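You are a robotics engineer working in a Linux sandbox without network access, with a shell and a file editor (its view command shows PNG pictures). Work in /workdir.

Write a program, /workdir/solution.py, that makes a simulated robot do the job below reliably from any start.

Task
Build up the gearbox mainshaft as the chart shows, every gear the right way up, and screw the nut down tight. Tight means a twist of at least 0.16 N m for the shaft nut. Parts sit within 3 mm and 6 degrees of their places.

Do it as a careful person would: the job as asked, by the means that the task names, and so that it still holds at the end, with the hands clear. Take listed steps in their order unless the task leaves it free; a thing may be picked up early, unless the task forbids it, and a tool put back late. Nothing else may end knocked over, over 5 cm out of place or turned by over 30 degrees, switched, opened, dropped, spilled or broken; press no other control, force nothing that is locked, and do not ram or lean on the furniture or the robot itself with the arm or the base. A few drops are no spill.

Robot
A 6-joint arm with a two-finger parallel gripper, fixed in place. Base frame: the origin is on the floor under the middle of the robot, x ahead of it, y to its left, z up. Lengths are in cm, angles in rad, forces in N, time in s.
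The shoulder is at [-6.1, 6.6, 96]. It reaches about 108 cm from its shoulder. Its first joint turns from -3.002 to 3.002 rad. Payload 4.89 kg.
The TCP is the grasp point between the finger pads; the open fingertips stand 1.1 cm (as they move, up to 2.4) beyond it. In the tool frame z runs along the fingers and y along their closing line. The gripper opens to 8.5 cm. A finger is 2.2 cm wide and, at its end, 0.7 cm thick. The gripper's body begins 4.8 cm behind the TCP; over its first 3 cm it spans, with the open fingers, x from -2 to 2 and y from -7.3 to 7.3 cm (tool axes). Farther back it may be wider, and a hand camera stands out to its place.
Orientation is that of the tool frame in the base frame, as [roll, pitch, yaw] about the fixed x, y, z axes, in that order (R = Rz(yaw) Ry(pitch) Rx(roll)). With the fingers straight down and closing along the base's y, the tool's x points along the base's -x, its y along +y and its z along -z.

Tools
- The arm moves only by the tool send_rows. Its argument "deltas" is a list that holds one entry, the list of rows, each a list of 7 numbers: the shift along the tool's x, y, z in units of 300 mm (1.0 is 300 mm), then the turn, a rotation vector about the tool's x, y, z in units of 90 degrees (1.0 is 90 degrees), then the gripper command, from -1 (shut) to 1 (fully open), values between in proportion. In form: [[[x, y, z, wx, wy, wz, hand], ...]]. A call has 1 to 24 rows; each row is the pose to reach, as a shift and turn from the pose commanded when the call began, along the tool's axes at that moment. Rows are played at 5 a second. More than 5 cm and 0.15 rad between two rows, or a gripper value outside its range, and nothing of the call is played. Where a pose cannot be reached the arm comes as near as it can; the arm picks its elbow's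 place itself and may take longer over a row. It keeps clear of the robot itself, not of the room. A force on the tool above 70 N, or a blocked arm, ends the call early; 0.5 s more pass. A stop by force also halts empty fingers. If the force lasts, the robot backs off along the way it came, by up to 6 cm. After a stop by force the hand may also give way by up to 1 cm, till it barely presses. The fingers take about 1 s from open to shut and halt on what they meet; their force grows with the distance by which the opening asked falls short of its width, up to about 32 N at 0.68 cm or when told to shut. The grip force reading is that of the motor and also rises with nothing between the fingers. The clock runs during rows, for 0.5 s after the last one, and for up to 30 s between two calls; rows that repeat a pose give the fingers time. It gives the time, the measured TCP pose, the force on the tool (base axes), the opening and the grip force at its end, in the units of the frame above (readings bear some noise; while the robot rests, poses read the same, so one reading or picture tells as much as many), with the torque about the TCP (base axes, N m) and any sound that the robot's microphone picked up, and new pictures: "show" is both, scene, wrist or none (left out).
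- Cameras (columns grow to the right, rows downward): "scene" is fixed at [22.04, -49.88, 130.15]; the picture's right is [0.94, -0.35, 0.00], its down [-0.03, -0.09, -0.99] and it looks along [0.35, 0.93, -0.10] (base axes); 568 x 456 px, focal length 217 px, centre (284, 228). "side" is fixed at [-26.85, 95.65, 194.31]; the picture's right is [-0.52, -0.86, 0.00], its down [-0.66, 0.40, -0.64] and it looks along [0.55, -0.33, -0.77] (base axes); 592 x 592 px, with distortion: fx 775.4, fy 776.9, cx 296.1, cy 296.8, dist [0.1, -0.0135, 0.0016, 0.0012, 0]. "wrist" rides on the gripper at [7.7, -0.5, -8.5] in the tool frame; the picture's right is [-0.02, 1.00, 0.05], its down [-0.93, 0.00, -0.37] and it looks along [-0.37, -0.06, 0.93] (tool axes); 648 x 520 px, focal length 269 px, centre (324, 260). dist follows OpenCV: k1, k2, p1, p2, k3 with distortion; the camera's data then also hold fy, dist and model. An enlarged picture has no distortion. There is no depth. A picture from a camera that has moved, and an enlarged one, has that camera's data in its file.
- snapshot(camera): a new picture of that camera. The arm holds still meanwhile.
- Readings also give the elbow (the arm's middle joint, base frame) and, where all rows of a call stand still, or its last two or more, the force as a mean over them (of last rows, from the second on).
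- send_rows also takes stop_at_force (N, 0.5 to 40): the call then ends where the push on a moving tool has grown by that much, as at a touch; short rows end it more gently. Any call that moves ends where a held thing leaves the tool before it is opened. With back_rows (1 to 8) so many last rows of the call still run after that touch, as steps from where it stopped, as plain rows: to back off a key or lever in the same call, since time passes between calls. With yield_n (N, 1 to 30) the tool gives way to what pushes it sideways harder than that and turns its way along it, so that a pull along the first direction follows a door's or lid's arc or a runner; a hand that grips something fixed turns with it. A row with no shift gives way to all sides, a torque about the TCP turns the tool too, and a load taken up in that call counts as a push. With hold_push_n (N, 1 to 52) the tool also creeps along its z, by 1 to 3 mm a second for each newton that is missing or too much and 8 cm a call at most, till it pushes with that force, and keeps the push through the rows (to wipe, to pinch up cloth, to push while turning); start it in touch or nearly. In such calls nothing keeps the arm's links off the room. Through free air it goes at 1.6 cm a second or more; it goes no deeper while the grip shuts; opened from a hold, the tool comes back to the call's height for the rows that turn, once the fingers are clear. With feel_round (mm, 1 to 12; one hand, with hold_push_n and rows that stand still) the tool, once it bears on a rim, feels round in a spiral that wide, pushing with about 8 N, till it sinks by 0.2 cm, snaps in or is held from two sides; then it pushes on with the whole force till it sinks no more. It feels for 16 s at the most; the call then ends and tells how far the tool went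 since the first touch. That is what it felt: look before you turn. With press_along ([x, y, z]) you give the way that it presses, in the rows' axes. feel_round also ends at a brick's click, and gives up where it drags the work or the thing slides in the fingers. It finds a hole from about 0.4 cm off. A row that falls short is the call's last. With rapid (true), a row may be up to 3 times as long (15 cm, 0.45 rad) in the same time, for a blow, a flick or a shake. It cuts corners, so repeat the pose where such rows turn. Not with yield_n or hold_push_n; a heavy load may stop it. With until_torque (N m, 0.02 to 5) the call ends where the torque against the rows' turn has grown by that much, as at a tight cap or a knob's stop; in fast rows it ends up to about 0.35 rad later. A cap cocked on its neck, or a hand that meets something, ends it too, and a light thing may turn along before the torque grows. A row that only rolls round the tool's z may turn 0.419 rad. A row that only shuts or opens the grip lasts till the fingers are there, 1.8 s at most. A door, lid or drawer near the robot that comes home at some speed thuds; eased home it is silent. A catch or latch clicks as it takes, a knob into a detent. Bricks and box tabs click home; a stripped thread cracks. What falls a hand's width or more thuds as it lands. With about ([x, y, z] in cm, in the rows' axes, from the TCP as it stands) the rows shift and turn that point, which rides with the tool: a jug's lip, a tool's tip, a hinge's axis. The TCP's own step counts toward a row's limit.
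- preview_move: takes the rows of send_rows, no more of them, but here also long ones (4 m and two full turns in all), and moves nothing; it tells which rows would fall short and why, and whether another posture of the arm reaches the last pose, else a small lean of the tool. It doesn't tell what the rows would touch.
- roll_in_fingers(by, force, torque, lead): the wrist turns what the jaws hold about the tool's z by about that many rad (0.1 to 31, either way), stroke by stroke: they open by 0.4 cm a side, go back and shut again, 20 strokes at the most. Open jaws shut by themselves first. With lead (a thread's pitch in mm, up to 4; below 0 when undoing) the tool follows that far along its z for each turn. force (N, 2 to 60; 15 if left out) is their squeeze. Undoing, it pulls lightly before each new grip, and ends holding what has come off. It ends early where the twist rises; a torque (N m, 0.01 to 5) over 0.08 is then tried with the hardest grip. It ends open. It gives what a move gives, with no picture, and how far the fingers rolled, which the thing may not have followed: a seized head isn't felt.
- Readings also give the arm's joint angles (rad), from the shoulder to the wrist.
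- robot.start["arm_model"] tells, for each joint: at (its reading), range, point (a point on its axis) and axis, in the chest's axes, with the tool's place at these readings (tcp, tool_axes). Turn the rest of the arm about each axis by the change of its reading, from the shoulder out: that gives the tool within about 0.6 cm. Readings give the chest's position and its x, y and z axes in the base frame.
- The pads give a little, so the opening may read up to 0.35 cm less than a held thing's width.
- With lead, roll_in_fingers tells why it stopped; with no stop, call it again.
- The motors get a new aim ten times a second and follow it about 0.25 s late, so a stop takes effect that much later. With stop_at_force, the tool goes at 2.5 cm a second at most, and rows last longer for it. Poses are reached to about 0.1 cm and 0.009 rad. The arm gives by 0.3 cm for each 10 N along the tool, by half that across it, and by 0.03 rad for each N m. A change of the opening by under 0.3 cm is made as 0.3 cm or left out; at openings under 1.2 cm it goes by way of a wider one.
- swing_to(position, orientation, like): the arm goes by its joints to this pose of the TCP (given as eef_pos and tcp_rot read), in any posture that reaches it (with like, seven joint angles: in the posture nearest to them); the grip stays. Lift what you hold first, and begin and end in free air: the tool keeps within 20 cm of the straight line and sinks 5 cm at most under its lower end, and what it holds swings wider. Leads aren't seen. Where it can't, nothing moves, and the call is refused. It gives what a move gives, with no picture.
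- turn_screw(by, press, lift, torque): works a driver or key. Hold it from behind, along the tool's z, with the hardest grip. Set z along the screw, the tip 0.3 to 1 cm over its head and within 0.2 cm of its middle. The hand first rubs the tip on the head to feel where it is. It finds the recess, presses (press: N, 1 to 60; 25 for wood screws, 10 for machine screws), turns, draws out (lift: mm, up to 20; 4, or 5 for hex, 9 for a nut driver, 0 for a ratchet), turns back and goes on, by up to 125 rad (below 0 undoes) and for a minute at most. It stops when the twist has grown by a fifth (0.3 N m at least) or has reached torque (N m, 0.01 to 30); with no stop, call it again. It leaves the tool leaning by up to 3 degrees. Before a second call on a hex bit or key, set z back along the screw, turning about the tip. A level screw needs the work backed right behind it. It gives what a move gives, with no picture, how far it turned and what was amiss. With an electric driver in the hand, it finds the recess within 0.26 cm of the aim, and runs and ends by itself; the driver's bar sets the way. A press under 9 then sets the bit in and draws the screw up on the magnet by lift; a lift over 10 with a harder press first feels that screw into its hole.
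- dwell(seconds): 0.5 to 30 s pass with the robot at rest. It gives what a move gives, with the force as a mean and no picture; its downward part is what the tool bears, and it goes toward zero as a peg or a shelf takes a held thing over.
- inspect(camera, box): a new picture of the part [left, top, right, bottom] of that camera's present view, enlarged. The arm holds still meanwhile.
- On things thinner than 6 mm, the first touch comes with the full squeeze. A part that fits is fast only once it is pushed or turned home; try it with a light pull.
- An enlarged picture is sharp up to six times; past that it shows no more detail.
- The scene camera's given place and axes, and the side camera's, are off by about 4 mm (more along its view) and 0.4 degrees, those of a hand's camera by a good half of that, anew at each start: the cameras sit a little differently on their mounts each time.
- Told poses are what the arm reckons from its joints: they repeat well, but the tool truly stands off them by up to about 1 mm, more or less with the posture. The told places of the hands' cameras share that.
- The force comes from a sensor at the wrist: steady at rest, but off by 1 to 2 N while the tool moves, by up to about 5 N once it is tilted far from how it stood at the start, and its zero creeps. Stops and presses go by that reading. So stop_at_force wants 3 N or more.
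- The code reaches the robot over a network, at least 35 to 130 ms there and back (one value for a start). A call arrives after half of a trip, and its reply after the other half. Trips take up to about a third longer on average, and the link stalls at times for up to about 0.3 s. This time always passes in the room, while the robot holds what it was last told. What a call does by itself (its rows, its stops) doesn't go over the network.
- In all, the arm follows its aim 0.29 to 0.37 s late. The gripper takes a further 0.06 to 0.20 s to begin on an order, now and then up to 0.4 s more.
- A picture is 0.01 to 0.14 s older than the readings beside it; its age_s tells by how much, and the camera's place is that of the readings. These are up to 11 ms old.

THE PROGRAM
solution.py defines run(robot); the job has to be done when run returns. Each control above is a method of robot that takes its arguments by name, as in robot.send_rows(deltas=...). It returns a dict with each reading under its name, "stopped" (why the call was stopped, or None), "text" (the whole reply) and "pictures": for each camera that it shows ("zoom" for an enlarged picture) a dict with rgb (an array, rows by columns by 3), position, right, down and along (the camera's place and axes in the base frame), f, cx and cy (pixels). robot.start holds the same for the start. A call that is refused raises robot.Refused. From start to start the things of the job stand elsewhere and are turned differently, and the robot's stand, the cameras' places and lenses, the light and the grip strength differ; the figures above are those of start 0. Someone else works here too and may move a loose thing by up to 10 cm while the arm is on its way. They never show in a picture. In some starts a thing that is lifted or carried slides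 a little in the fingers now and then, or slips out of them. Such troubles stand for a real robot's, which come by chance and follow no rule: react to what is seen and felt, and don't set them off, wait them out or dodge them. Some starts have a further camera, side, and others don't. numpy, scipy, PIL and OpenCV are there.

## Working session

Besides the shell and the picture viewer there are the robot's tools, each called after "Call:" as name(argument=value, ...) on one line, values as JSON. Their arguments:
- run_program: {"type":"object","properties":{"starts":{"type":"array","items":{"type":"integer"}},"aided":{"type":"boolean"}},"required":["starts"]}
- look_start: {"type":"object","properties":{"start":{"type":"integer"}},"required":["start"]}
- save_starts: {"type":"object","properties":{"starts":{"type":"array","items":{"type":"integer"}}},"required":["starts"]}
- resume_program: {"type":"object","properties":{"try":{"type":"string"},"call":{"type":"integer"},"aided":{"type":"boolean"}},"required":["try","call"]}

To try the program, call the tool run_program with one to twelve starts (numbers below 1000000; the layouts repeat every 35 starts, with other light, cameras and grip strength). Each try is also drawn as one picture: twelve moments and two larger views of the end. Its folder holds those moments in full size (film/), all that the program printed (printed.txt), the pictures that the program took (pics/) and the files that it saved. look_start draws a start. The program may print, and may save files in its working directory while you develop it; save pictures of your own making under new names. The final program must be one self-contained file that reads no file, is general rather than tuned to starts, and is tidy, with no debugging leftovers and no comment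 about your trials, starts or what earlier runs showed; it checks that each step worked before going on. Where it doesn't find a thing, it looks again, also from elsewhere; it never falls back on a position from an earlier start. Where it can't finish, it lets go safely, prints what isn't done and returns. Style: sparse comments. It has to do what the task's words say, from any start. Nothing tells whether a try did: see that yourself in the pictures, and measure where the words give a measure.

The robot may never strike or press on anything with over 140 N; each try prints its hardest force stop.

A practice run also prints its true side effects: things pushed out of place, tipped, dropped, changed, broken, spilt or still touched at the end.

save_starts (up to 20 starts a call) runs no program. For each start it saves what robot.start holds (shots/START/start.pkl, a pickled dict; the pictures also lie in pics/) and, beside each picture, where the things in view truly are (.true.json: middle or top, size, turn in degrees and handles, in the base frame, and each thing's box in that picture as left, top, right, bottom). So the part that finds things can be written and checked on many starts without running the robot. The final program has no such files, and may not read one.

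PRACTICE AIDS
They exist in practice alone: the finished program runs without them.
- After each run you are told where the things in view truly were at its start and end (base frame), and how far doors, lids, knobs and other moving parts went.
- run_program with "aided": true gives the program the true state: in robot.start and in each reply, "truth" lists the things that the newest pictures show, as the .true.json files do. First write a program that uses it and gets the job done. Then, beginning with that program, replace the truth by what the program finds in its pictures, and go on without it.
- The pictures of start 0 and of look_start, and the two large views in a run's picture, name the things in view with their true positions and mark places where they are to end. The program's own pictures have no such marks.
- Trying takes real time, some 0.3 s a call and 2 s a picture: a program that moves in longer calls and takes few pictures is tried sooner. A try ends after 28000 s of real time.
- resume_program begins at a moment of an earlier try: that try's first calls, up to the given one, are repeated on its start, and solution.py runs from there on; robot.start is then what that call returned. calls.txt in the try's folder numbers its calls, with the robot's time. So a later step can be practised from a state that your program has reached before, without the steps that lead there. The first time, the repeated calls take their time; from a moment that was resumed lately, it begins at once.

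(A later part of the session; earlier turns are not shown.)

```bash
cd /workdir && ls dev runs && wc -l dev/*.py && cat dev/motion.py
```

```text
dev:
base.py
dbg.py
exp1.py
exp2.py
exp3.py
exp4.py
log.py
meas.py
motion.py
mount0.npy
mount15.npy
mount16.npy
mount20.npy
mount3.npy
mount9.npy
ortho_all.py
ov.py
parts.py
survey.py
t_find.py
t_parts.py
t_plate.py
t_shaft.py
tools.py
u.py
vision0.py

runs:
003_start0
004_start0
005_start0
006_start0
007_start0
008_start0
008_start15
008_start16
008_start20
008_start3
008_start9
009_start1
009_start15
009_start26
009_start27
009_start33
009_start9
   90 dev/base.py
   18 dev/dbg.py
   70 dev/exp1.py
   89 dev/exp2.py
   55 dev/exp3.py
    6 dev/exp4.py
   22 dev/log.py
   35 dev/meas.py
  248 dev/motion.py
   22 dev/ortho_all.py
   23 dev/ov.py
  143 dev/parts.py
  173 dev/survey.py
   22 dev/t_find.py
   38 dev/t_parts.py
   12 dev/t_plate.py
   28 dev/t_shaft.py
   46 dev/tools.py
   25 dev/u.py
  236 dev/vision0.py
 1401 total
import itertools
from collections import Counter

import numpy as np
import cv2
from scipy.sparse.csgraph import dijkstra
from scipy.spatial.transform import Rotation as Rot

UP = np.array([0., 0., 1.])
SHOULDER = np.array([6., 0., 96.])
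Q_LOW = np.array([-2.9, -1.6, 0.12, -1.1, 0.3, -2.9])
Q_HIGH = np.array([2.9, 1.9, 2.7, 4.7, 2.84, 2.9])


def heading(a):
    return np.array([np.cos(a), np.sin(a), 0.])


def wrap(a):
    return (a + np.pi) % (2 * np.pi) - np.pi


def tool(azimuth, lean=0.):
    """Tool axes with level jaws, the fingers leaning toward the azimuth and the camera behind them."""
    z = np.sin(lean) * heading(azimuth) - np.cos(lean) * UP
    y = heading(azimuth + np.pi / 2)
    return np.column_stack([np.cross(y, z), y, z])


def tip(width):
    """How far the fingertips stand beyond the TCP."""
    return np.sqrt(5.715 ** 2 - (width / 2 - 0.53) ** 2) - 3.27


def radial(p):
    """Azimuth of the arm's plane when its wrist is over p."""
    d = np.asarray(p)[:2] - SHOULDER[:2]
    return np.arctan2(d[1], d[0]) - np.arcsin(min(1., 13.4 / np.hypot(*d)))


def inverse(p, R):
    """Elbow-up joint angles for a tool pose, or None."""
    z = R[:, 2]
    wrist = p - 24.2 * z
    q1 = radial(wrist)
    u, v = heading(q1), heading(q1 + np.pi / 2)
    n = np.cross(z, v)
    n /= np.linalg.norm(n) + 1e-9
    k = wrist - 10 * n - SHOULDER
    a, b = k @ u, k[2]
    c = (a * a + b * b - 42.5 ** 2 - 39.2 ** 2) / (2 * 42.5 * 39.2)
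    if abs(c) > 1:
        return None
    q3 = np.arccos(c)
    q2 = np.arctan2(a, b) - np.arctan2(39.2 * np.sin(q3), 42.5 + 39.2 * c)
    q4 = wrap(q2 + q3 + np.pi / 2 - np.arctan2(n @ u, n[2]) - 1.8) + 1.8
    q6 = np.arctan2(np.cross(R[:, 0], n) @ z, -n @ R[:, 0])
    q = np.array([q1, q2, q3, q4, np.arccos(np.clip(z @ v, -1, 1)), q6])
    return q if np.all((q > Q_LOW) & (q < Q_HIGH)) else None


def forward(q):
    """TCP, tool axes and the links as capsules (end, end, radius)."""
    u, v = heading(q[0]), heading(q[0] + np.pi / 2)
    elbow = SHOULDER + 42.5 * (np.sin(q[1]) * u + np.cos(q[1]) * UP)
    k = elbow + 39.2 * (np.sin(q[1] + q[2]) * u + np.cos(q[1] + q[2]) * UP)
    a = q[1] + q[2] - q[3]
    n = np.cos(a) * u - np.sin(a) * UP
    knee = k + 13.4 * v
    wrist = knee + 10 * n
    z = np.cos(q[4]) * v + np.sin(q[4]) * np.cross(v, n)
    x = -np.cos(q[5]) * n - np.sin(q[5]) * np.cross(z, n)
    links = [(SHOULDER + 13.8 * v, elbow + 13.8 * v, 6.5), (elbow - 2 * v, elbow + 16 * v, 6.5),
             (elbow + 0.7 * v, k + 0.7 * v, 4.5), (k - 2.5 * v, knee, 4.6),
             (knee - 3 * n, wrist, 4.6), (wrist - 3 * z, wrist + 11 * z, 4.3)]
    return wrist + 24.2 * z, np.column_stack([x, np.cross(z, x), z]), links


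def grid(*spans, pitch=0.9):
    axes = [np.linspace(a, b, int(np.ceil(abs(b - a) / pitch)) + 1) for a, b in spans]
    return np.array(list(itertools.product(*axes)))


def hand_points(width, eye, eye_axes):
    """Points on the gripper and its camera, in the tool frame."""
    h, t = width / 2, tip(width)
    back = [(h + 0.75, t, 1.1), (h + 1.3, t - 1.2, 0.7), (h + 1.4, t - 3.5, 1.1), (h + 3.05, t - 4.3, 1.4),
            (h + 3.1, t - 5.4, 1.4), (6.5 + 0.2 * h, -8., 1.4), (4., -9.5, 1.4)]
    knuckle = [(h + 1.4, t - 4.2, 1.95), (1.5, -7., 1.95)]
    finger = [grid((-1.1, 1.1), (h, h + 0.7), (t - 3.75, t), pitch=0.75)]
    for line in (back, knuckle):
        for a, b in zip(line, line[1:]):
            finger += [[(s * x, y, z) for y, z, x in np.linspace(a, b, 4)] for s in (-1, 1)]
    finger = np.vstack(finger)
    ring = np.arange(16) * np.pi / 8
    body = [np.c_[3.8 * np.cos(ring), 3.8 * np.sin(ring), np.full(16, z)] for z in (-9.6, -11.5, -13.5)]
    cube = eye + grid((-1.3, 1.3), (-1.3, 1.3), (-2.6, 0.), pitch=1.3) @ eye_axes.T
    return np.vstack([finger, finger * [1, -1, 1], *body, cube, np.linspace(eye - [0, 0, 0.8], [3.8, 0, -11.], 5),
                      grid((-1.4, 1.4), (-2., 2.), (-4.8, -4.8)), grid((-5.4, -5.4), (-1.8, 1.8), (-11.7, -7.9))])


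class Room:
    """The bench top, upright blocks with round ends standing on it, and the chart."""

    def __init__(self, top):
        self.top = top
        self.blocks = {}
        self.chart = None

    def put(self, key, a, b, radius, top):
        self.blocks[key] = np.r_[a[:2], b[:2], radius, top]

    def distance(self, points, skip=()):
        d = np.full(len(points), 99.) if 'bench' in skip else points[:, 2] - self.top
        rows = [b for key, b in self.blocks.items() if key not in skip and b[5] > points[:, 2].min() - 8]
        if rows:
            B = np.array(rows)
            span = B[:, 2:4] - B[:, :2]
            rel = points[:, None, :2] - B[:, :2]
            along = np.clip((rel * span).sum(-1) / ((span ** 2).sum(-1) + 1e-9), 0, 1)
            side = np.linalg.norm(rel - along[..., None] * span, axis=-1) - B[:, 4]
            above = points[:, 2:] - B[:, 5]
            gap = np.hypot(np.maximum(side, 0), np.maximum(above, 0)) + np.minimum(np.maximum(side, above), 0)
            d = np.minimum(d, gap.min(1))
        if self.chart is not None:
            d = np.minimum(d, (points @ self.chart[:, :3].T - self.chart[:, 3]).max(1))
        return d

    def put_chart(self, foot, away, half_width):
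        across = np.cross(UP, away)
        front = 0.49 * UP - 0.87 * away
        self.chart = np.array([np.r_[n, n @ foot + reach] for n, reach in
                               ((front, 0), (across, half_width), (-across, half_width), (UP, 27.5), (away, 25))])


class Blocked(Exception):
    pass


class Arm:
    def __init__(self, robot):
        self.robot = robot
        self.read(robot.start)
        self.aim = self.p, self.R
        self.opening = min(self.width, 8.5)
        self.load = np.zeros((0, 3))
        camera = robot.start['pictures']['wrist']
        self.eye = self.R.T @ (camera['position'] - self.p)
        self.eye_axes = self.R.T @ np.column_stack([camera['right'], camera['down'], camera['along']])
        self.shapes = {}
        self.room = None

    def read(self, reply):
        self.reply = reply
        self.p = np.array(reply['eef_pos'], float)
        self.R = Rot.from_euler('xyz', reply['tcp_rot']).as_matrix()
        self.q = np.delete(reply['joint angles'], 2)
        self.force = np.array(reply.get('mean force', reply['contact_force']), float)
        self.width = reply['gripper_width']
        return reply

    def shape(self, width):
        key = round(float(width), 1)
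        if key not in self.shapes:
            self.shapes[key] = hand_points(key, self.eye, self.eye_axes)
        return self.shapes[key]

    def clearance(self, q, width, skip=(), load=None):
        """Least distance from the room: of the hand and its load, and of the links less a margin."""
        p, R, links = forward(q)
        points = self.shape(width) if load is None else np.vstack([self.shape(width), load])
        spots = np.vstack([np.linspace(a, b, 12) for a, b, _ in links])
        radii = np.repeat([r for _, _, r in links], 12) + 1.
        return min(self.room.distance(p + points @ R.T, skip).min(), (self.room.distance(spots) - radii).min())

    def send(self, poses, **options):
        """Plays tool poses; returns False if the call was stopped or fell short."""
        for k in range(0, len(poses), 24):
            p0, R0 = self.aim
            rows = [[*(R0.T @ (p - p0) / 30), *(Rot.from_matrix(R0.T @ R).as_rotvec() / (np.pi / 2)),
                     float(np.clip(self.opening / 4.25 - 1, -1, 1))] for p, R in poses[k:k + 24]]
            reply = self.read(self.robot.send_rows(deltas=[np.array(rows).tolist()], **options))
            self.aim = poses[k:k + 24][-1]
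            if reply['stopped'] or 'out of reach' in reply['text']:
                self.aim = self.p, self.R
                return False
        return True

    def line(self, p=None, R=None, step=4., rest=0, **options):
        p0, R0 = self.aim
        p, R = p0 if p is None else np.asarray(p, float), R0 if R is None else R
        turn = Rot.from_matrix(R0.T @ R).as_rotvec()
        n = int(max(np.linalg.norm(p - p0) / step, np.linalg.norm(turn) / 0.13)) + 1
        poses = [(p0 + (p - p0) * s, R0 @ Rot.from_rotvec(turn * s).as_matrix()) for s in np.arange(1, n + 1) / n]
        return self.send(poses + poses[-1:] * rest, **options)

    def jaws(self, width, rest=2):
        self.opening = width
        return self.line(rest=rest)

    def way_is_free(self, a, b, margin):
        n = int(np.abs((b - a) * [90, 80, 55, 35, 30, 10]).sum() / 2.) + 1
        steps = sorted(range(1, n + 1), key=lambda k: -(k & -k))
        return all(self.clearance(a + (b - a) * k / n, self.width, load=self.load) > margin for k in steps)

    def plan(self, goal):
        """Joint waypoints to the goal: straight if that is free, else by raised and drawn-in poses."""
        start = self.q
        margin = min(2., *(self.clearance(q, self.width, load=self.load) - 0.3 for q in (start, goal)))
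        nodes = [start, goal]
        for q in (start, goal, (start + goal) / 2):
            p, R, _ = forward(q)
            for rise, back in itertools.product((0, 6, 14, 24, 34), (0, 10, 22, 36)):
                via = inverse(p + rise * UP - back * heading(q[0]), R)
                if (rise or back) and via is not None and self.clearance(via, self.width, load=self.load) > margin + 0.3:
                    nodes.append(via)
        N = np.array(nodes)
        cost = np.linalg.norm((N[:, None] - N) * [90, 80, 55, 35, 30, 10], axis=-1) + 6
        np.fill_diagonal(cost, 0)
        free = set()
        while True:
            length, before = dijkstra(cost, indices=0, return_predecessors=True)
            if not np.isfinite(length[1]):
                raise Blocked('no free way for the arm')
            route = [1]
            while route[0]:
                route.insert(0, before[route[0]])
            for i, j in zip(route, route[1:]):
                if (i, j) not in free and not self.way_is_free(N[i], N[j], margin):
                    cost[i, j] = cost[j, i] = np.inf
                    break
                free.add((i, j))
            else:
                return N[route]

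    def travel(self, p, R, rest=1, **options):
        goal = inverse(p, R)
        if goal is None:
            raise Blocked('pose out of reach')
        if np.linalg.norm(self.p - self.aim[0]) > 0.15:
            self.aim = self.p, self.R
        route, poses = self.plan(goal), []
        for a, b in zip(route, route[1:]):
            fine = [forward(a + (b - a) * s)[:2] for s in np.linspace(0, 1, 9)]
            n = int(8 * max(max(np.linalg.norm(f[0] - g[0]) / 4.3, Rot.from_matrix(f[1].T @ g[1]).magnitude() / 0.13)
                            for f, g in zip(fine, fine[1:]))) + 1
            poses += [forward(a + (b - a) * min(k, n) / n)[:2] for k in range(1, n + 2)]
        return self.send(poses[:-1] + [(p, R)] * rest, **options)
```

```bash
cd /workdir && cat dev/vision0.py dev/parts.py
```

```text
class View:
    """A picture with its camera; mount is the camera's shift and turn off its told pose."""

    def __init__(self, picture, mount=np.zeros(6)):
        self.told = np.array(picture['position'], float), np.column_stack([picture[k] for k in ('right', 'down', 'along')])
        self.f, self.centre = picture['f'], np.array([picture['cx'], picture['cy']])
        self.size = np.array(picture['rgb'].shape[1::-1])
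        self.rgb = cv2.GaussianBlur(np.float32(picture['rgb']), (0, 0), 0.7) + 20
        self.adjust(mount)

    def adjust(self, mount):
        self.eye = self.told[0] + self.told[1] @ mount[:3]
        self.axes = self.told[1] @ Rot.from_rotvec(mount[3:]).as_matrix()

    def project(self, points):
        d = (points - self.eye) @ self.axes
        return self.centre + self.f * d[..., :2] / np.maximum(d[..., 2:], 1e-3)

    def scale(self, points):
        return self.f / np.maximum((points - self.eye) @ self.axes[:, 2], 1.)

    def shows(self, pixels, margin=2):
        return np.all((pixels > margin) & (pixels < self.size - margin), axis=-1)

    def sample(self, pixels):
        flat = np.float32(np.clip(pixels, -9, 9999)).reshape(-1, pixels.shape[-2], 2) - 0.5
        return cv2.remap(self.rgb, flat, None, cv2.INTER_LINEAR, borderMode=cv2.BORDER_REPLICATE).reshape(*pixels.shape[:-1], 3)

    def tones(self, points):
        pixels = self.project(points)
        return np.log(self.sample(pixels)), self.shows(pixels)

    def normals(self, points, tangents):
        pixels = self.project(points)
        way = self.project(points + 0.01 * tangents) - pixels
        return pixels, way[:, ::-1] * [1, -1] / (np.linalg.norm(way, axis=1, keepdims=True) + 1e-9)

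    def nearest_edges(self, pixels, normals, reach):
        """Offset along the normal, and strength, of the likeliest edge within reach of each pixel."""
        steps = np.arange(-int(reach.max()) - 3, int(reach.max()) + 4)
        line = pixels[:, None] + steps[:, None] * normals[:, None]
        strip = sum(self.sample(line + k * normals[:, None, ::-1] * [1, -1]) for k in (-1.2, 0, 1.2)) / 3
        slope = np.linalg.norm(strip[:, 2:] - strip[:, :-2], axis=-1)
        before, here, after = slope[:, :-2], slope[:, 1:-1], slope[:, 2:]
        strength = saturate(here / np.linalg.norm(strip[:, 2:-2], axis=-1)) * (here >= before) * (here > after)
        offset = steps[2:-2] + (after - before) / np.maximum(2 * (2 * here - before - after), 1e-3)
        best = np.arange(len(pixels)), (strength * np.maximum(1 - (offset / reach[:, None]) ** 2, 0)).argmax(1)
        return offset[best], strength[best] * (np.abs(offset[best]) < reach)


def saturate(contrast):
    return contrast ** 2 / (contrast ** 2 + 0.07 ** 2)


def circle(n):
    a = np.arange(n) * 2 * np.pi / n
    return np.c_[np.cos(a), np.sin(a), np.zeros(n)]


class Lathe:
    """A solid of revolution. Its profile runs (radius, height, edge weight) up the bore, over the top and down outside."""

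    def __init__(self, profile, hexagon=False):
        self.profile = np.array(profile, float)
        self.hexagon = hexagon

    def hides(self, points, eye):
        (r, z), (dr, dz) = self.profile[:, :2].T, (np.roll(self.profile, -1, 0) - self.profile)[:, :2].T
        ray = (eye - points) / np.linalg.norm(eye - points, axis=1, keepdims=True)
        rise = np.where(np.abs(ray[:, 2:]) < 1e-4, 1e-4, ray[:, 2:])
        slope = (ray[:, :2] / rise)[:, None]
        start, span = points[:, None, :2] + (z - points[:, 2:])[..., None] * slope, dz[:, None] * slope
        a, b, c = (span ** 2).sum(-1) - dr ** 2 + 1e-12, (start * span).sum(-1) - r * dr, (start ** 2).sum(-1) - r ** 2
        s = (-b + np.array([[[-1]], [[1]]]) * np.sqrt(np.maximum(b * b - a * c, 0))) / a
        return ((b * b > a * c) & (s > 0) & (s < 1) & ((z + s * dz - points[:, 2:]) / rise > 0.04)).any(axis=(0, 2))

    def outline(self, eye, n=72):
        """Visible edge points for an eye in the solid's own frame: points, tangents, weights, profile index."""
        pieces, ring = [], circle(n)
        for k, ((r, z, weight), (r2, z2, weight2)) in enumerate(zip(self.profile, np.roll(self.profile, -1, 0))):
            out = circle(6)[(ring @ circle(6).T).argmax(1)] if self.hexagon and r > 1 else ring
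            if weight > 0:
                pieces.append((r * ring / (ring * out).sum(1, keepdims=True) + z * UP, np.cross(UP, out), weight, k))
            if min(weight, weight2) >= 0 and z - z2 > 0.25 and not self.hexagon:
                s = np.linspace(0.1, 0.9, int(np.clip((z - z2) * n / 6, 3, n / 3)))[:, None]
                grazing = (r + (eye[2] - z) * (r2 - r) / (z2 - z)) / (np.hypot(*eye[:2]) + 1e-9)
                for sign in (-1, 1) if abs(grazing) < 0.95 else ():
                    side = heading(np.arctan2(eye[1], eye[0]) + sign * np.arccos(grazing))
                    way = (r2 - r) * side + (z2 - z) * UP
                    pieces.append(((r + 1e-3) * side + z * UP + s * way, way + 0 * s, 1, -1 - k))
        rows = np.vstack([np.c_[p, t, np.full((len(p), 2), (weight, k))] for p, t, weight, k in pieces])
        rows = rows[~self.hides(rows[:, :3], eye)]
        return rows[:, :3], rows[:, 3:6], rows[:, 6], rows[:, 7].astype(int)

    def seen(self, view, p, R, n=72):
        """The outline as far as it lies in the view, with its pixels and their normals."""
        points, tangents, weights, index = self.outline((view.eye - p) @ R, n)
        pixels, normals = view.normals(p + points @ R.T, tangents @ R.T)
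        keep = view.shows(pixels, 4)
        return points[keep], pixels[keep], normals[keep], weights[keep], index[keep]

    def support(self, view, p, R, shifts, slack):
        """How well the picture's edges bear the outline out, for each of many shifts."""
        points, _, normals, weights, _ = self.seen(view, p, R, 36)
        if not len(points):
            return np.zeros(len(shifts))
        points = p + points @ R.T
        pixels, step = view.project(points + shifts[:, None]), normals * np.maximum(slack * view.scale(points), 1)[:, None]
        a, b = view.sample(pixels - step), view.sample(pixels + step)
        return saturate(np.linalg.norm(a - b, axis=-1) / np.linalg.norm(a + b, axis=-1)) @ weights / weights.sum()

    def fit(self, views, p, R, freedom, reaches, mount=None):
        """Moves the solid till its outline lies on the pictures' edges; with a mount given, the camera too.
        freedom holds the likely size of each shift and turn, along the solid's axes, and of the mount's six."""
        freedom = np.array(freedom, float)
        free, x = np.flatnonzero(freedom), np.zeros(len(freedom))

        def place(x):
            for view in views if mount is not None else ():
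                view.adjust(mount + x[6:])
            return p + R @ x[:3], R @ Rot.from_rotvec(x[3:6]).as_matrix()

        def misses(x):
            at, axes = place(x)
            return np.concatenate([((view.project(at + points @ axes.T) - found) * normals).sum(1) / spread
                                   for view, points, found, normals, spread, _ in matches])

        for reach in reaches:
            matches, total = [], 0
            at, axes = place(x)
            for view in views:
                points, pixels, normals, weights, _ = self.seen(view, at, axes)
                if len(points):
                    window = np.maximum(reach * view.scale(at + points @ axes.T), 1.5)
                    offset, strength = view.nearest_edges(pixels, normals, window)
                    matches.append((view, points, pixels + offset[:, None] * normals, normals, window / 2, weights * strength))
                    total += weights.sum()
            if not matches:
                return p, R, 0., x
            for _ in range(2):
                miss = misses(x)
                weight = np.concatenate([m[-1] for m in matches]) / (1 + miss ** 2 / 2) ** 2
                J = np.column_stack([(misses(x + 1e-3 * freedom * (np.arange(len(x)) == k)) - miss) / 1e-3 for k in free])
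                H = J.T * weight / 10
                x[free] -= freedom[free] * np.linalg.solve(H @ J + np.eye(len(free)), H @ miss + x[free] / freedom[free])
        return *place(x), weight.sum() / total, x


def sheet(centre, half, pitch):
    """A level square of points."""
    steps = np.arange(-round(half / pitch), round(half / pitch) + 1) * pitch
    return centre + np.stack([*np.meshgrid(steps, steps), np.zeros((len(steps),) * 2)], axis=-1)


def annulus(inner, outer, pitch):
    r = np.linalg.norm(sheet(np.zeros(3), outer, pitch), axis=-1)
    kernel = np.float32((r >= inner) & (r <= outer))
    return kernel / kernel.sum()


def spread(image, kernel):
    return cv2.filter2D(np.float32(image), -1, kernel, borderType=cv2.BORDER_CONSTANT)


def spot_plate(views, height):
    """Where a hand-sized red patch lies amid green."""
    points = sheet(np.r_[SHOULDER[:2], height], 115, 1.)
    total = np.zeros(points.shape[:2])
    for view in views:
        tones, shown = view.tones(points)
        r, g, b = np.moveaxis(tones - np.log(np.median(view.rgb / view.rgb[..., 1:2], axis=(0, 1))), -1, 0)
        red, green = shown & (r - g > 0.25), shown & (2 * g - r - b > 0.1) & (g - r > 0.05)
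        around = annulus(11, 18, 1.)
        cover = spread(shown, around) + 0.1
        total += np.maximum(spread(red, annulus(0, 6, 1.)) - 3 * spread(red, around) / cover, 0) * spread(green, around) / cover
    return points[np.unravel_index(total.argmax(), total.shape)] if total.max() > 0.12 else None


def measure_plate(view, guess):
    """Middle of the plate's top, at the height where it has its true size, and the way of its short side."""
    points = sheet(guess, 16, 0.08)
    tones, shown = view.tones(points)
    redness = tones[..., 0] - tones[..., 1]
    level = np.mean([np.median(redness[shown]), np.percentile(redness[shown], 93)])
    red = cv2.morphologyEx(np.uint8(shown & (redness > level)), cv2.MORPH_OPEN, np.uint8(annulus(0, 0.4, 0.08) > 0))
    if not red.any():
        return None
    _, labels, stats, _ = cv2.connectedComponentsWithStats(red)
    pieces = 1 + np.argsort(-stats[1:, 4])[:4]
    boxes = [cv2.minAreaRect(np.float32(points[np.isin(labels, (pieces[0], other))][:, :2])) for other in pieces]
    middle, sides, angle = min(boxes, key=lambda box: np.abs(np.sort(box[1]) - PLATE[:2]).sum())
    middle = view.eye + (np.r_[middle, guess[2]] - view.eye) * sum(PLATE[:2]) / sum(sides)
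    way = heading(np.radians(angle) + (sides[0] > sides[1]) * np.pi / 2)
    return (middle, way * np.sign(way @ (middle - SHOULDER))) if np.allclose(np.sort(sides), PLATE[:2], rtol=0.12) else None


def find_chart(views, shaft, way):
    """Middle of the white card's foot, behind the shaft, and the way it leans."""
    points = sheet(shaft + 22 * way, 45, 0.5)
    white = np.zeros(points.shape[:2])
    for view in views:
        tones, shown = view.tones(points)
        near = shown & (np.linalg.norm(points - shaft, axis=-1) < 20)
        if near.any():
            lift = (tones - np.median(tones[near], axis=0))[..., ::2].min(-1)
            white += shown * (lift > -0.4) * np.clip((lift - 0.3) / 0.15, -1, 1)
    offsets, choices = sheet(np.zeros(3), 28, 0.5), []
    for away in (turned(angle) @ way for angle in np.radians(np.arange(-30, 31, 2))):
        u, v = np.abs(offsets @ np.cross(UP, away)), offsets @ away
        score = spread(white, (u < 25) * (np.abs(v) < 4) * np.where((u < 21) & (v > 0), 1, -1))[55:-55, 55:-55]
        choices.append((score.max(), points[55:-55, 55:-55].reshape(-1, 3)[score.argmax()], away))
    return max(choices, key=lambda choice: choice[0])[1:]


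def find_rails(views, shaft, way, things):
    """Ends of the brown strips that run along the given way."""
    points = shaft + 0.7 * UP + sheet(np.zeros(3), 56, 0.2) @ np.array([way, np.cross(UP, way), UP])
    brown = np.zeros(points.shape[:2], bool)
    for view in views:
        tones, shown = view.tones(points)
        warmth = tones[..., 0] - tones[..., 2]
        brown |= shown & (warmth > np.median(warmth[shown]) + 0.2)
    brown &= np.linalg.norm(points - shaft, axis=-1) > 12
    for thing in sorted(things, key=lambda thing: thing.p[2]):
        covered = np.linalg.norm((points - thing.p)[..., :2], axis=-1) < thing.kind.radius + 0.3 * thing.kind.height + 0.5
        brown[covered] = (thing.p[2] > shaft[2] + 0.6) & (np.abs((points[covered] - thing.p) @ np.cross(UP, way)) < 1.3)
    strips = cv2.morphologyEx(cv2.morphologyEx(np.uint8(brown), cv2.MORPH_CLOSE, np.ones((10, 3))), cv2.MORPH_OPEN, np.ones((7, 25)))
    count, labels = cv2.connectedComponents(strips)
    rails = []
    for spots in (points[labels == k] for k in range(1, count)):
        along = (spots - spots.mean(0)) @ way
        if np.ptp(spots @ np.cross(UP, way)) < 5:
            rails.append([spots.mean(0) + reach * way for reach in (along.min() + 0.8, along.max() - 0.8)])
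    return rails


class Kind:
    """A part's shape, and its grip: width, height of the pads' low corner and of the contact over the foot."""

    def __init__(self, name, profile, grip, teeth=None, hexagon=False, inverted=False):
        self.name, self.grip, self.teeth, self.inverted = name, grip, teeth, inverted
        self.shape = Lathe(profile, hexagon)
        self.bore, self.radius, self.height = self.shape.profile[:, 0].min(), *self.shape.profile[:, :2].max(0)


def bore(radius, height, bevel=0.12):
    return [(radius + bevel, 0, 1), (radius, bevel, 0.5), (radius, height - bevel, 0.5), (radius + bevel, height, 1)]


def ring(inner, outer, height, bevel=0.1, seal=()):
    return (bore(inner, height, bevel) + [(r, height, 1) for r in seal] + [(outer, height - 0.03, 1), (outer, 0.03, 0.4)]
            + [(r, 0, 1) for r in seal[::-1]])


def plain_gear(inner, boss, outer):
    return bore(inner, 2.2) + [(boss, 2.18, 1), (boss, 1.2, 0.4), (outer, 1.2, -1), (outer, 0, -1)]


def cone_gear(outer):
    return bore(1.725, 3.4) + [(2.045, 3.4, 1), (2.25, 3.1, 0.3), (2.25, 2.55, 0.3), (2.6, 2.5, -1), (2.6, 2.2, -1),
                               (outer, 2.2, -1), (outer, 0.85, -1), (2.3, 0.85, 0.4), (2.3, 0.02, 1)]


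def mirrored(profile):
    height = max(z for _, z, _ in profile)
    points = [(r, height - z, weight) for r, z, weight in profile]
    return points[3::-1] + points[:3:-1]


HUB = [(1.545, 0.3, 1), (1.425, 0.42, 0.5), (1.425, 1.38, 0.5), (1.545, 1.5, 1), (2.855, 1.5, 0.4), (2.855, 1.68, 0.4),
       (2.97, 1.8, 1), (3.2, 1.8, 1), (3.2, 1.3, 0.3), (3.05, 1.3, -1), (3.05, 0.5, -1), (3.2, 0.5, 0.3), (3.2, 0, 0.4),
       (2.855, 0, -1), (2.855, 0.3, -1)]
KINDS = {kind.name: kind for kind in (
    Kind('large bearing', ring(1.425, 2.9, 1.4, 0.12, (1.905, 2.52)), (5.8, 0.15, 0.8)),
    Kind('thrust washer', ring(1.425, 2.4, 0.4), (4.8, -0.4, 0.2)),
    Kind('gear bush', ring(1.425, 1.7, 3.4, 0.07), (3.4, 0.9, 2.2)),
    Kind('first gear', cone_gear(4.55), (4.5, 2.5, 2.9), teeth=41),
    Kind('baulk ring', bore(2.3, 0.8, 0.1) + [(2.65, 0.77, 1), (2.65, 0.4, -1), (2.65, 0.03, 0.4)], (5.3, 0.1, 0.5)),
    Kind('synchro hub', HUB, (6.4, 0.15, 1.)),
    Kind('second gear', mirrored(cone_gear(3.95)), (7.85, 0.6, 1.9), teeth=35),
    Kind('third gear', plain_gear(1.225, 2., 3.55), (7.05, 0.15, 0.7), teeth=32),
    Kind('wide spacer', ring(1.225, 1.6, 1.6), (3.2, 0.15, 0.9)),
    Kind('fourth gear', plain_gear(1.225, 2., 3.05), (6.05, 0.15, 0.7), teeth=27),
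    Kind('blue shim', ring(1.225, 1.9, 0.4), (3.8, -0.4, 0.2)),
    Kind('small bearing', ring(1.225, 2.35, 1.2, 0.12, (1.7, 1.975)), (4.7, 0.15, 0.7)),
    Kind('narrow spacer', ring(0.825, 1.4, 1.), (2.8, 0.15, 0.6)),
    Kind('fifth gear', plain_gear(0.825, 1.6, 2.55), (5.05, 0.15, 0.7), teeth=23),
    Kind('lock washer', ring(0.825, 1.5, 0.4), (3., -0.3, 0.2)),
    Kind('shaft nut', [(0.82, 0, 0.4), (0.82, 1.3, 1), (1.35, 1.3, 1), (1.35, 0, 0.4)], (2.7, 0.3, 0.8), hexagon=True))}
UPTURNED = [Kind(kind.name, mirrored(kind.shape.profile.tolist()), kind.grip, kind.teeth, inverted=True)
            for kind in KINDS.values() if kind.teeth]

# The chart's order, with the height of each part's seat over the bench.
CHART = [('large bearing', 4.4), ('thrust washer', 5.8), ('gear bush', 6.2), ('first gear', 6.2), ('baulk ring', 8.75),
         ('synchro hub', 9.3), ('baulk ring', 10.8), ('gear bush', 10.8), ('second gear', 10.8), ('thrust washer', 14.2),
         ('third gear', 14.6), ('wide spacer', 16.8), ('fourth gear', 18.4), ('blue shim', 20.6), ('small bearing', 21.),
         ('narrow spacer', 22.2), ('fifth gear', 23.2), ('lock washer', 25.4), ('shaft nut', 25.8)]
SHAFT = Lathe([(0, 28, 0), (0.5, 28, 1), (0.8, 27.55, 0), (0.8, 25.8, 1), (0.8, 22.2, 0.3), (1.2, 21.7, 0), (1.2, 14.6, 0.3),
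               (1.4, 14.35, 0), (1.4, 4.4, 0.3), (2, 4.4, -1), (2, 2.5, -1), (3.58, 2.5, 0.3), (3.58, 1.2, -1), (0, 1.2, 0)])
SHAFT_TOP = 28.
PLATE = 12., 15., 1.2
RAIL_TOP = 1.2
LEVEL = np.eye(3)


def turned(angle):
    return Rot.from_rotvec(angle * UP).as_matrix()


class Thing:
    def __init__(self, kind, p, R=LEVEL):
        self.kind, self.p, self.R = kind, p, R
        self.match = self.evidence = 0.

    def play(self, height):
        """How far the pose of a part at rest may be off."""
        tilt = 0.05 if self.kind.height < 0.5 else 0
        return [1, 1, height + tilt, tilt, tilt, self.kind.shape.hexagon]

    def search(self, view, shifts, slack):
        support = self.kind.shape.support(view, self.p, self.R, shifts, slack)
        self.p, self.match = self.p + shifts[support.argmax()], support.max()
        return self

    def fit(self, view, freedom, reaches):
        self.p, self.R, _, _ = self.kind.shape.fit([view], self.p, self.R, freedom, reaches)
        return self.judge(view)

    def judge(self, view):
        """Sets match, the share of the outline that the picture shows, and evidence, which also grows with its length."""
        kind = self.kind
        _, pixels, normals, weights, index = kind.shape.seen(view, self.p, self.R)
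        if len(pixels) < 40:
            self.match = self.evidence = 0.
            return self
        tolerance = np.hypot(0.6, 0.03 * view.scale(self.p))
        offset, _ = view.nearest_edges(pixels, normals, np.full(len(pixels), 2 * tolerance))
        spots = pixels + offset[:, None] * normals
        across, along = (np.linalg.norm(np.log(view.sample(spots + 1.3 * way) / view.sample(spots - 1.3 * way)), axis=-1) / 1.7
                         for way in (normals, normals[:, ::-1] * [1, -1]))
        votes = saturate(np.maximum(across - along, 0)) / (1 + (offset / tolerance) ** 4)
        if kind.teeth:
            rim = kind.shape.profile[kind.shape.profile[:, 0].argmax(), 1] * UP + (kind.radius - 0.2) * circle(256)
            waves = np.linalg.norm(np.fft.rfft(view.tones(self.p + rim @ self.R.T)[0], axis=0), axis=1) ** 2
            votes, weights = np.r_[votes, min(1., 2 * waves[kind.teeth] / (waves[18:48].sum() + 1e-6))], np.r_[weights, 150]
        self.match, self.evidence = votes @ weights / weights.sum(), (votes - 0.35) @ weights / 72
        return self


def round_spots(view, centre, half):
    """Middles of the circles that a square of the bench shows, the plainest first."""
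    pitch = 0.06
    points = sheet(centre + 1.8 * UP, half, pitch)
    tones, shown = view.tones(points)
    dy, dx = np.gradient(cv2.GaussianBlur(tones, (0, 0), 0.6), axis=(0, 1))
    slope = (dx + 1j * dy) ** 2
    power = np.abs(slope).sum(-1) + 1e-9
    field = shown * slope.sum(-1) / power * saturate(np.sqrt(power))
    response = 0
    for radius in (0.87, 1.28, 1.48, 1.64, 1.78, 2., 2.35, 2.95):
        x, y, _ = np.moveaxis(sheet(np.zeros(3), radius + 0.08, pitch), -1, 0)
        kernel = annulus(radius - 0.08, radius + 0.08, pitch) * np.exp(2j * np.arctan2(y, x))
        response = np.maximum(response, spread(field.real, kernel.real) + spread(field.imag, kernel.imag))
    peaks = (response > 0.25) & (response == cv2.dilate(response, np.ones((15, 15))))
    return points[peaks][np.argsort(-response[peaks])]


def identify(view, spot, bench):
    """The part, lying flat on the bench or on a rail, that best explains the view round a spot."""
    ray, shifts = (spot - view.eye) / (spot - view.eye)[2], sheet(np.zeros(3), 0.48, 0.08).reshape(-1, 3)
    things = [Thing(kind, spot + (bench + base + kind.height - spot[2]) * ray - kind.height * UP, turned(angle)).search(view, shifts, 0.05)
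              for kind in [*KINDS.values(), *UPTURNED]
              for base in ((0, RAIL_TOP) if kind.height < 0.5 else (0,))
              for angle in (np.radians([0, 15, 30, 45]) if kind.shape.hexagon else (0,))]
    best = max(thing.match for thing in things)
    things = [thing.fit(view, thing.play(0.04), (0.12, 0.08, 0.05)) for thing in things if thing.match >= 0.7 * best]
    return max(things, key=lambda thing: thing.evidence - 0.4 * thing.kind.inverted)
```

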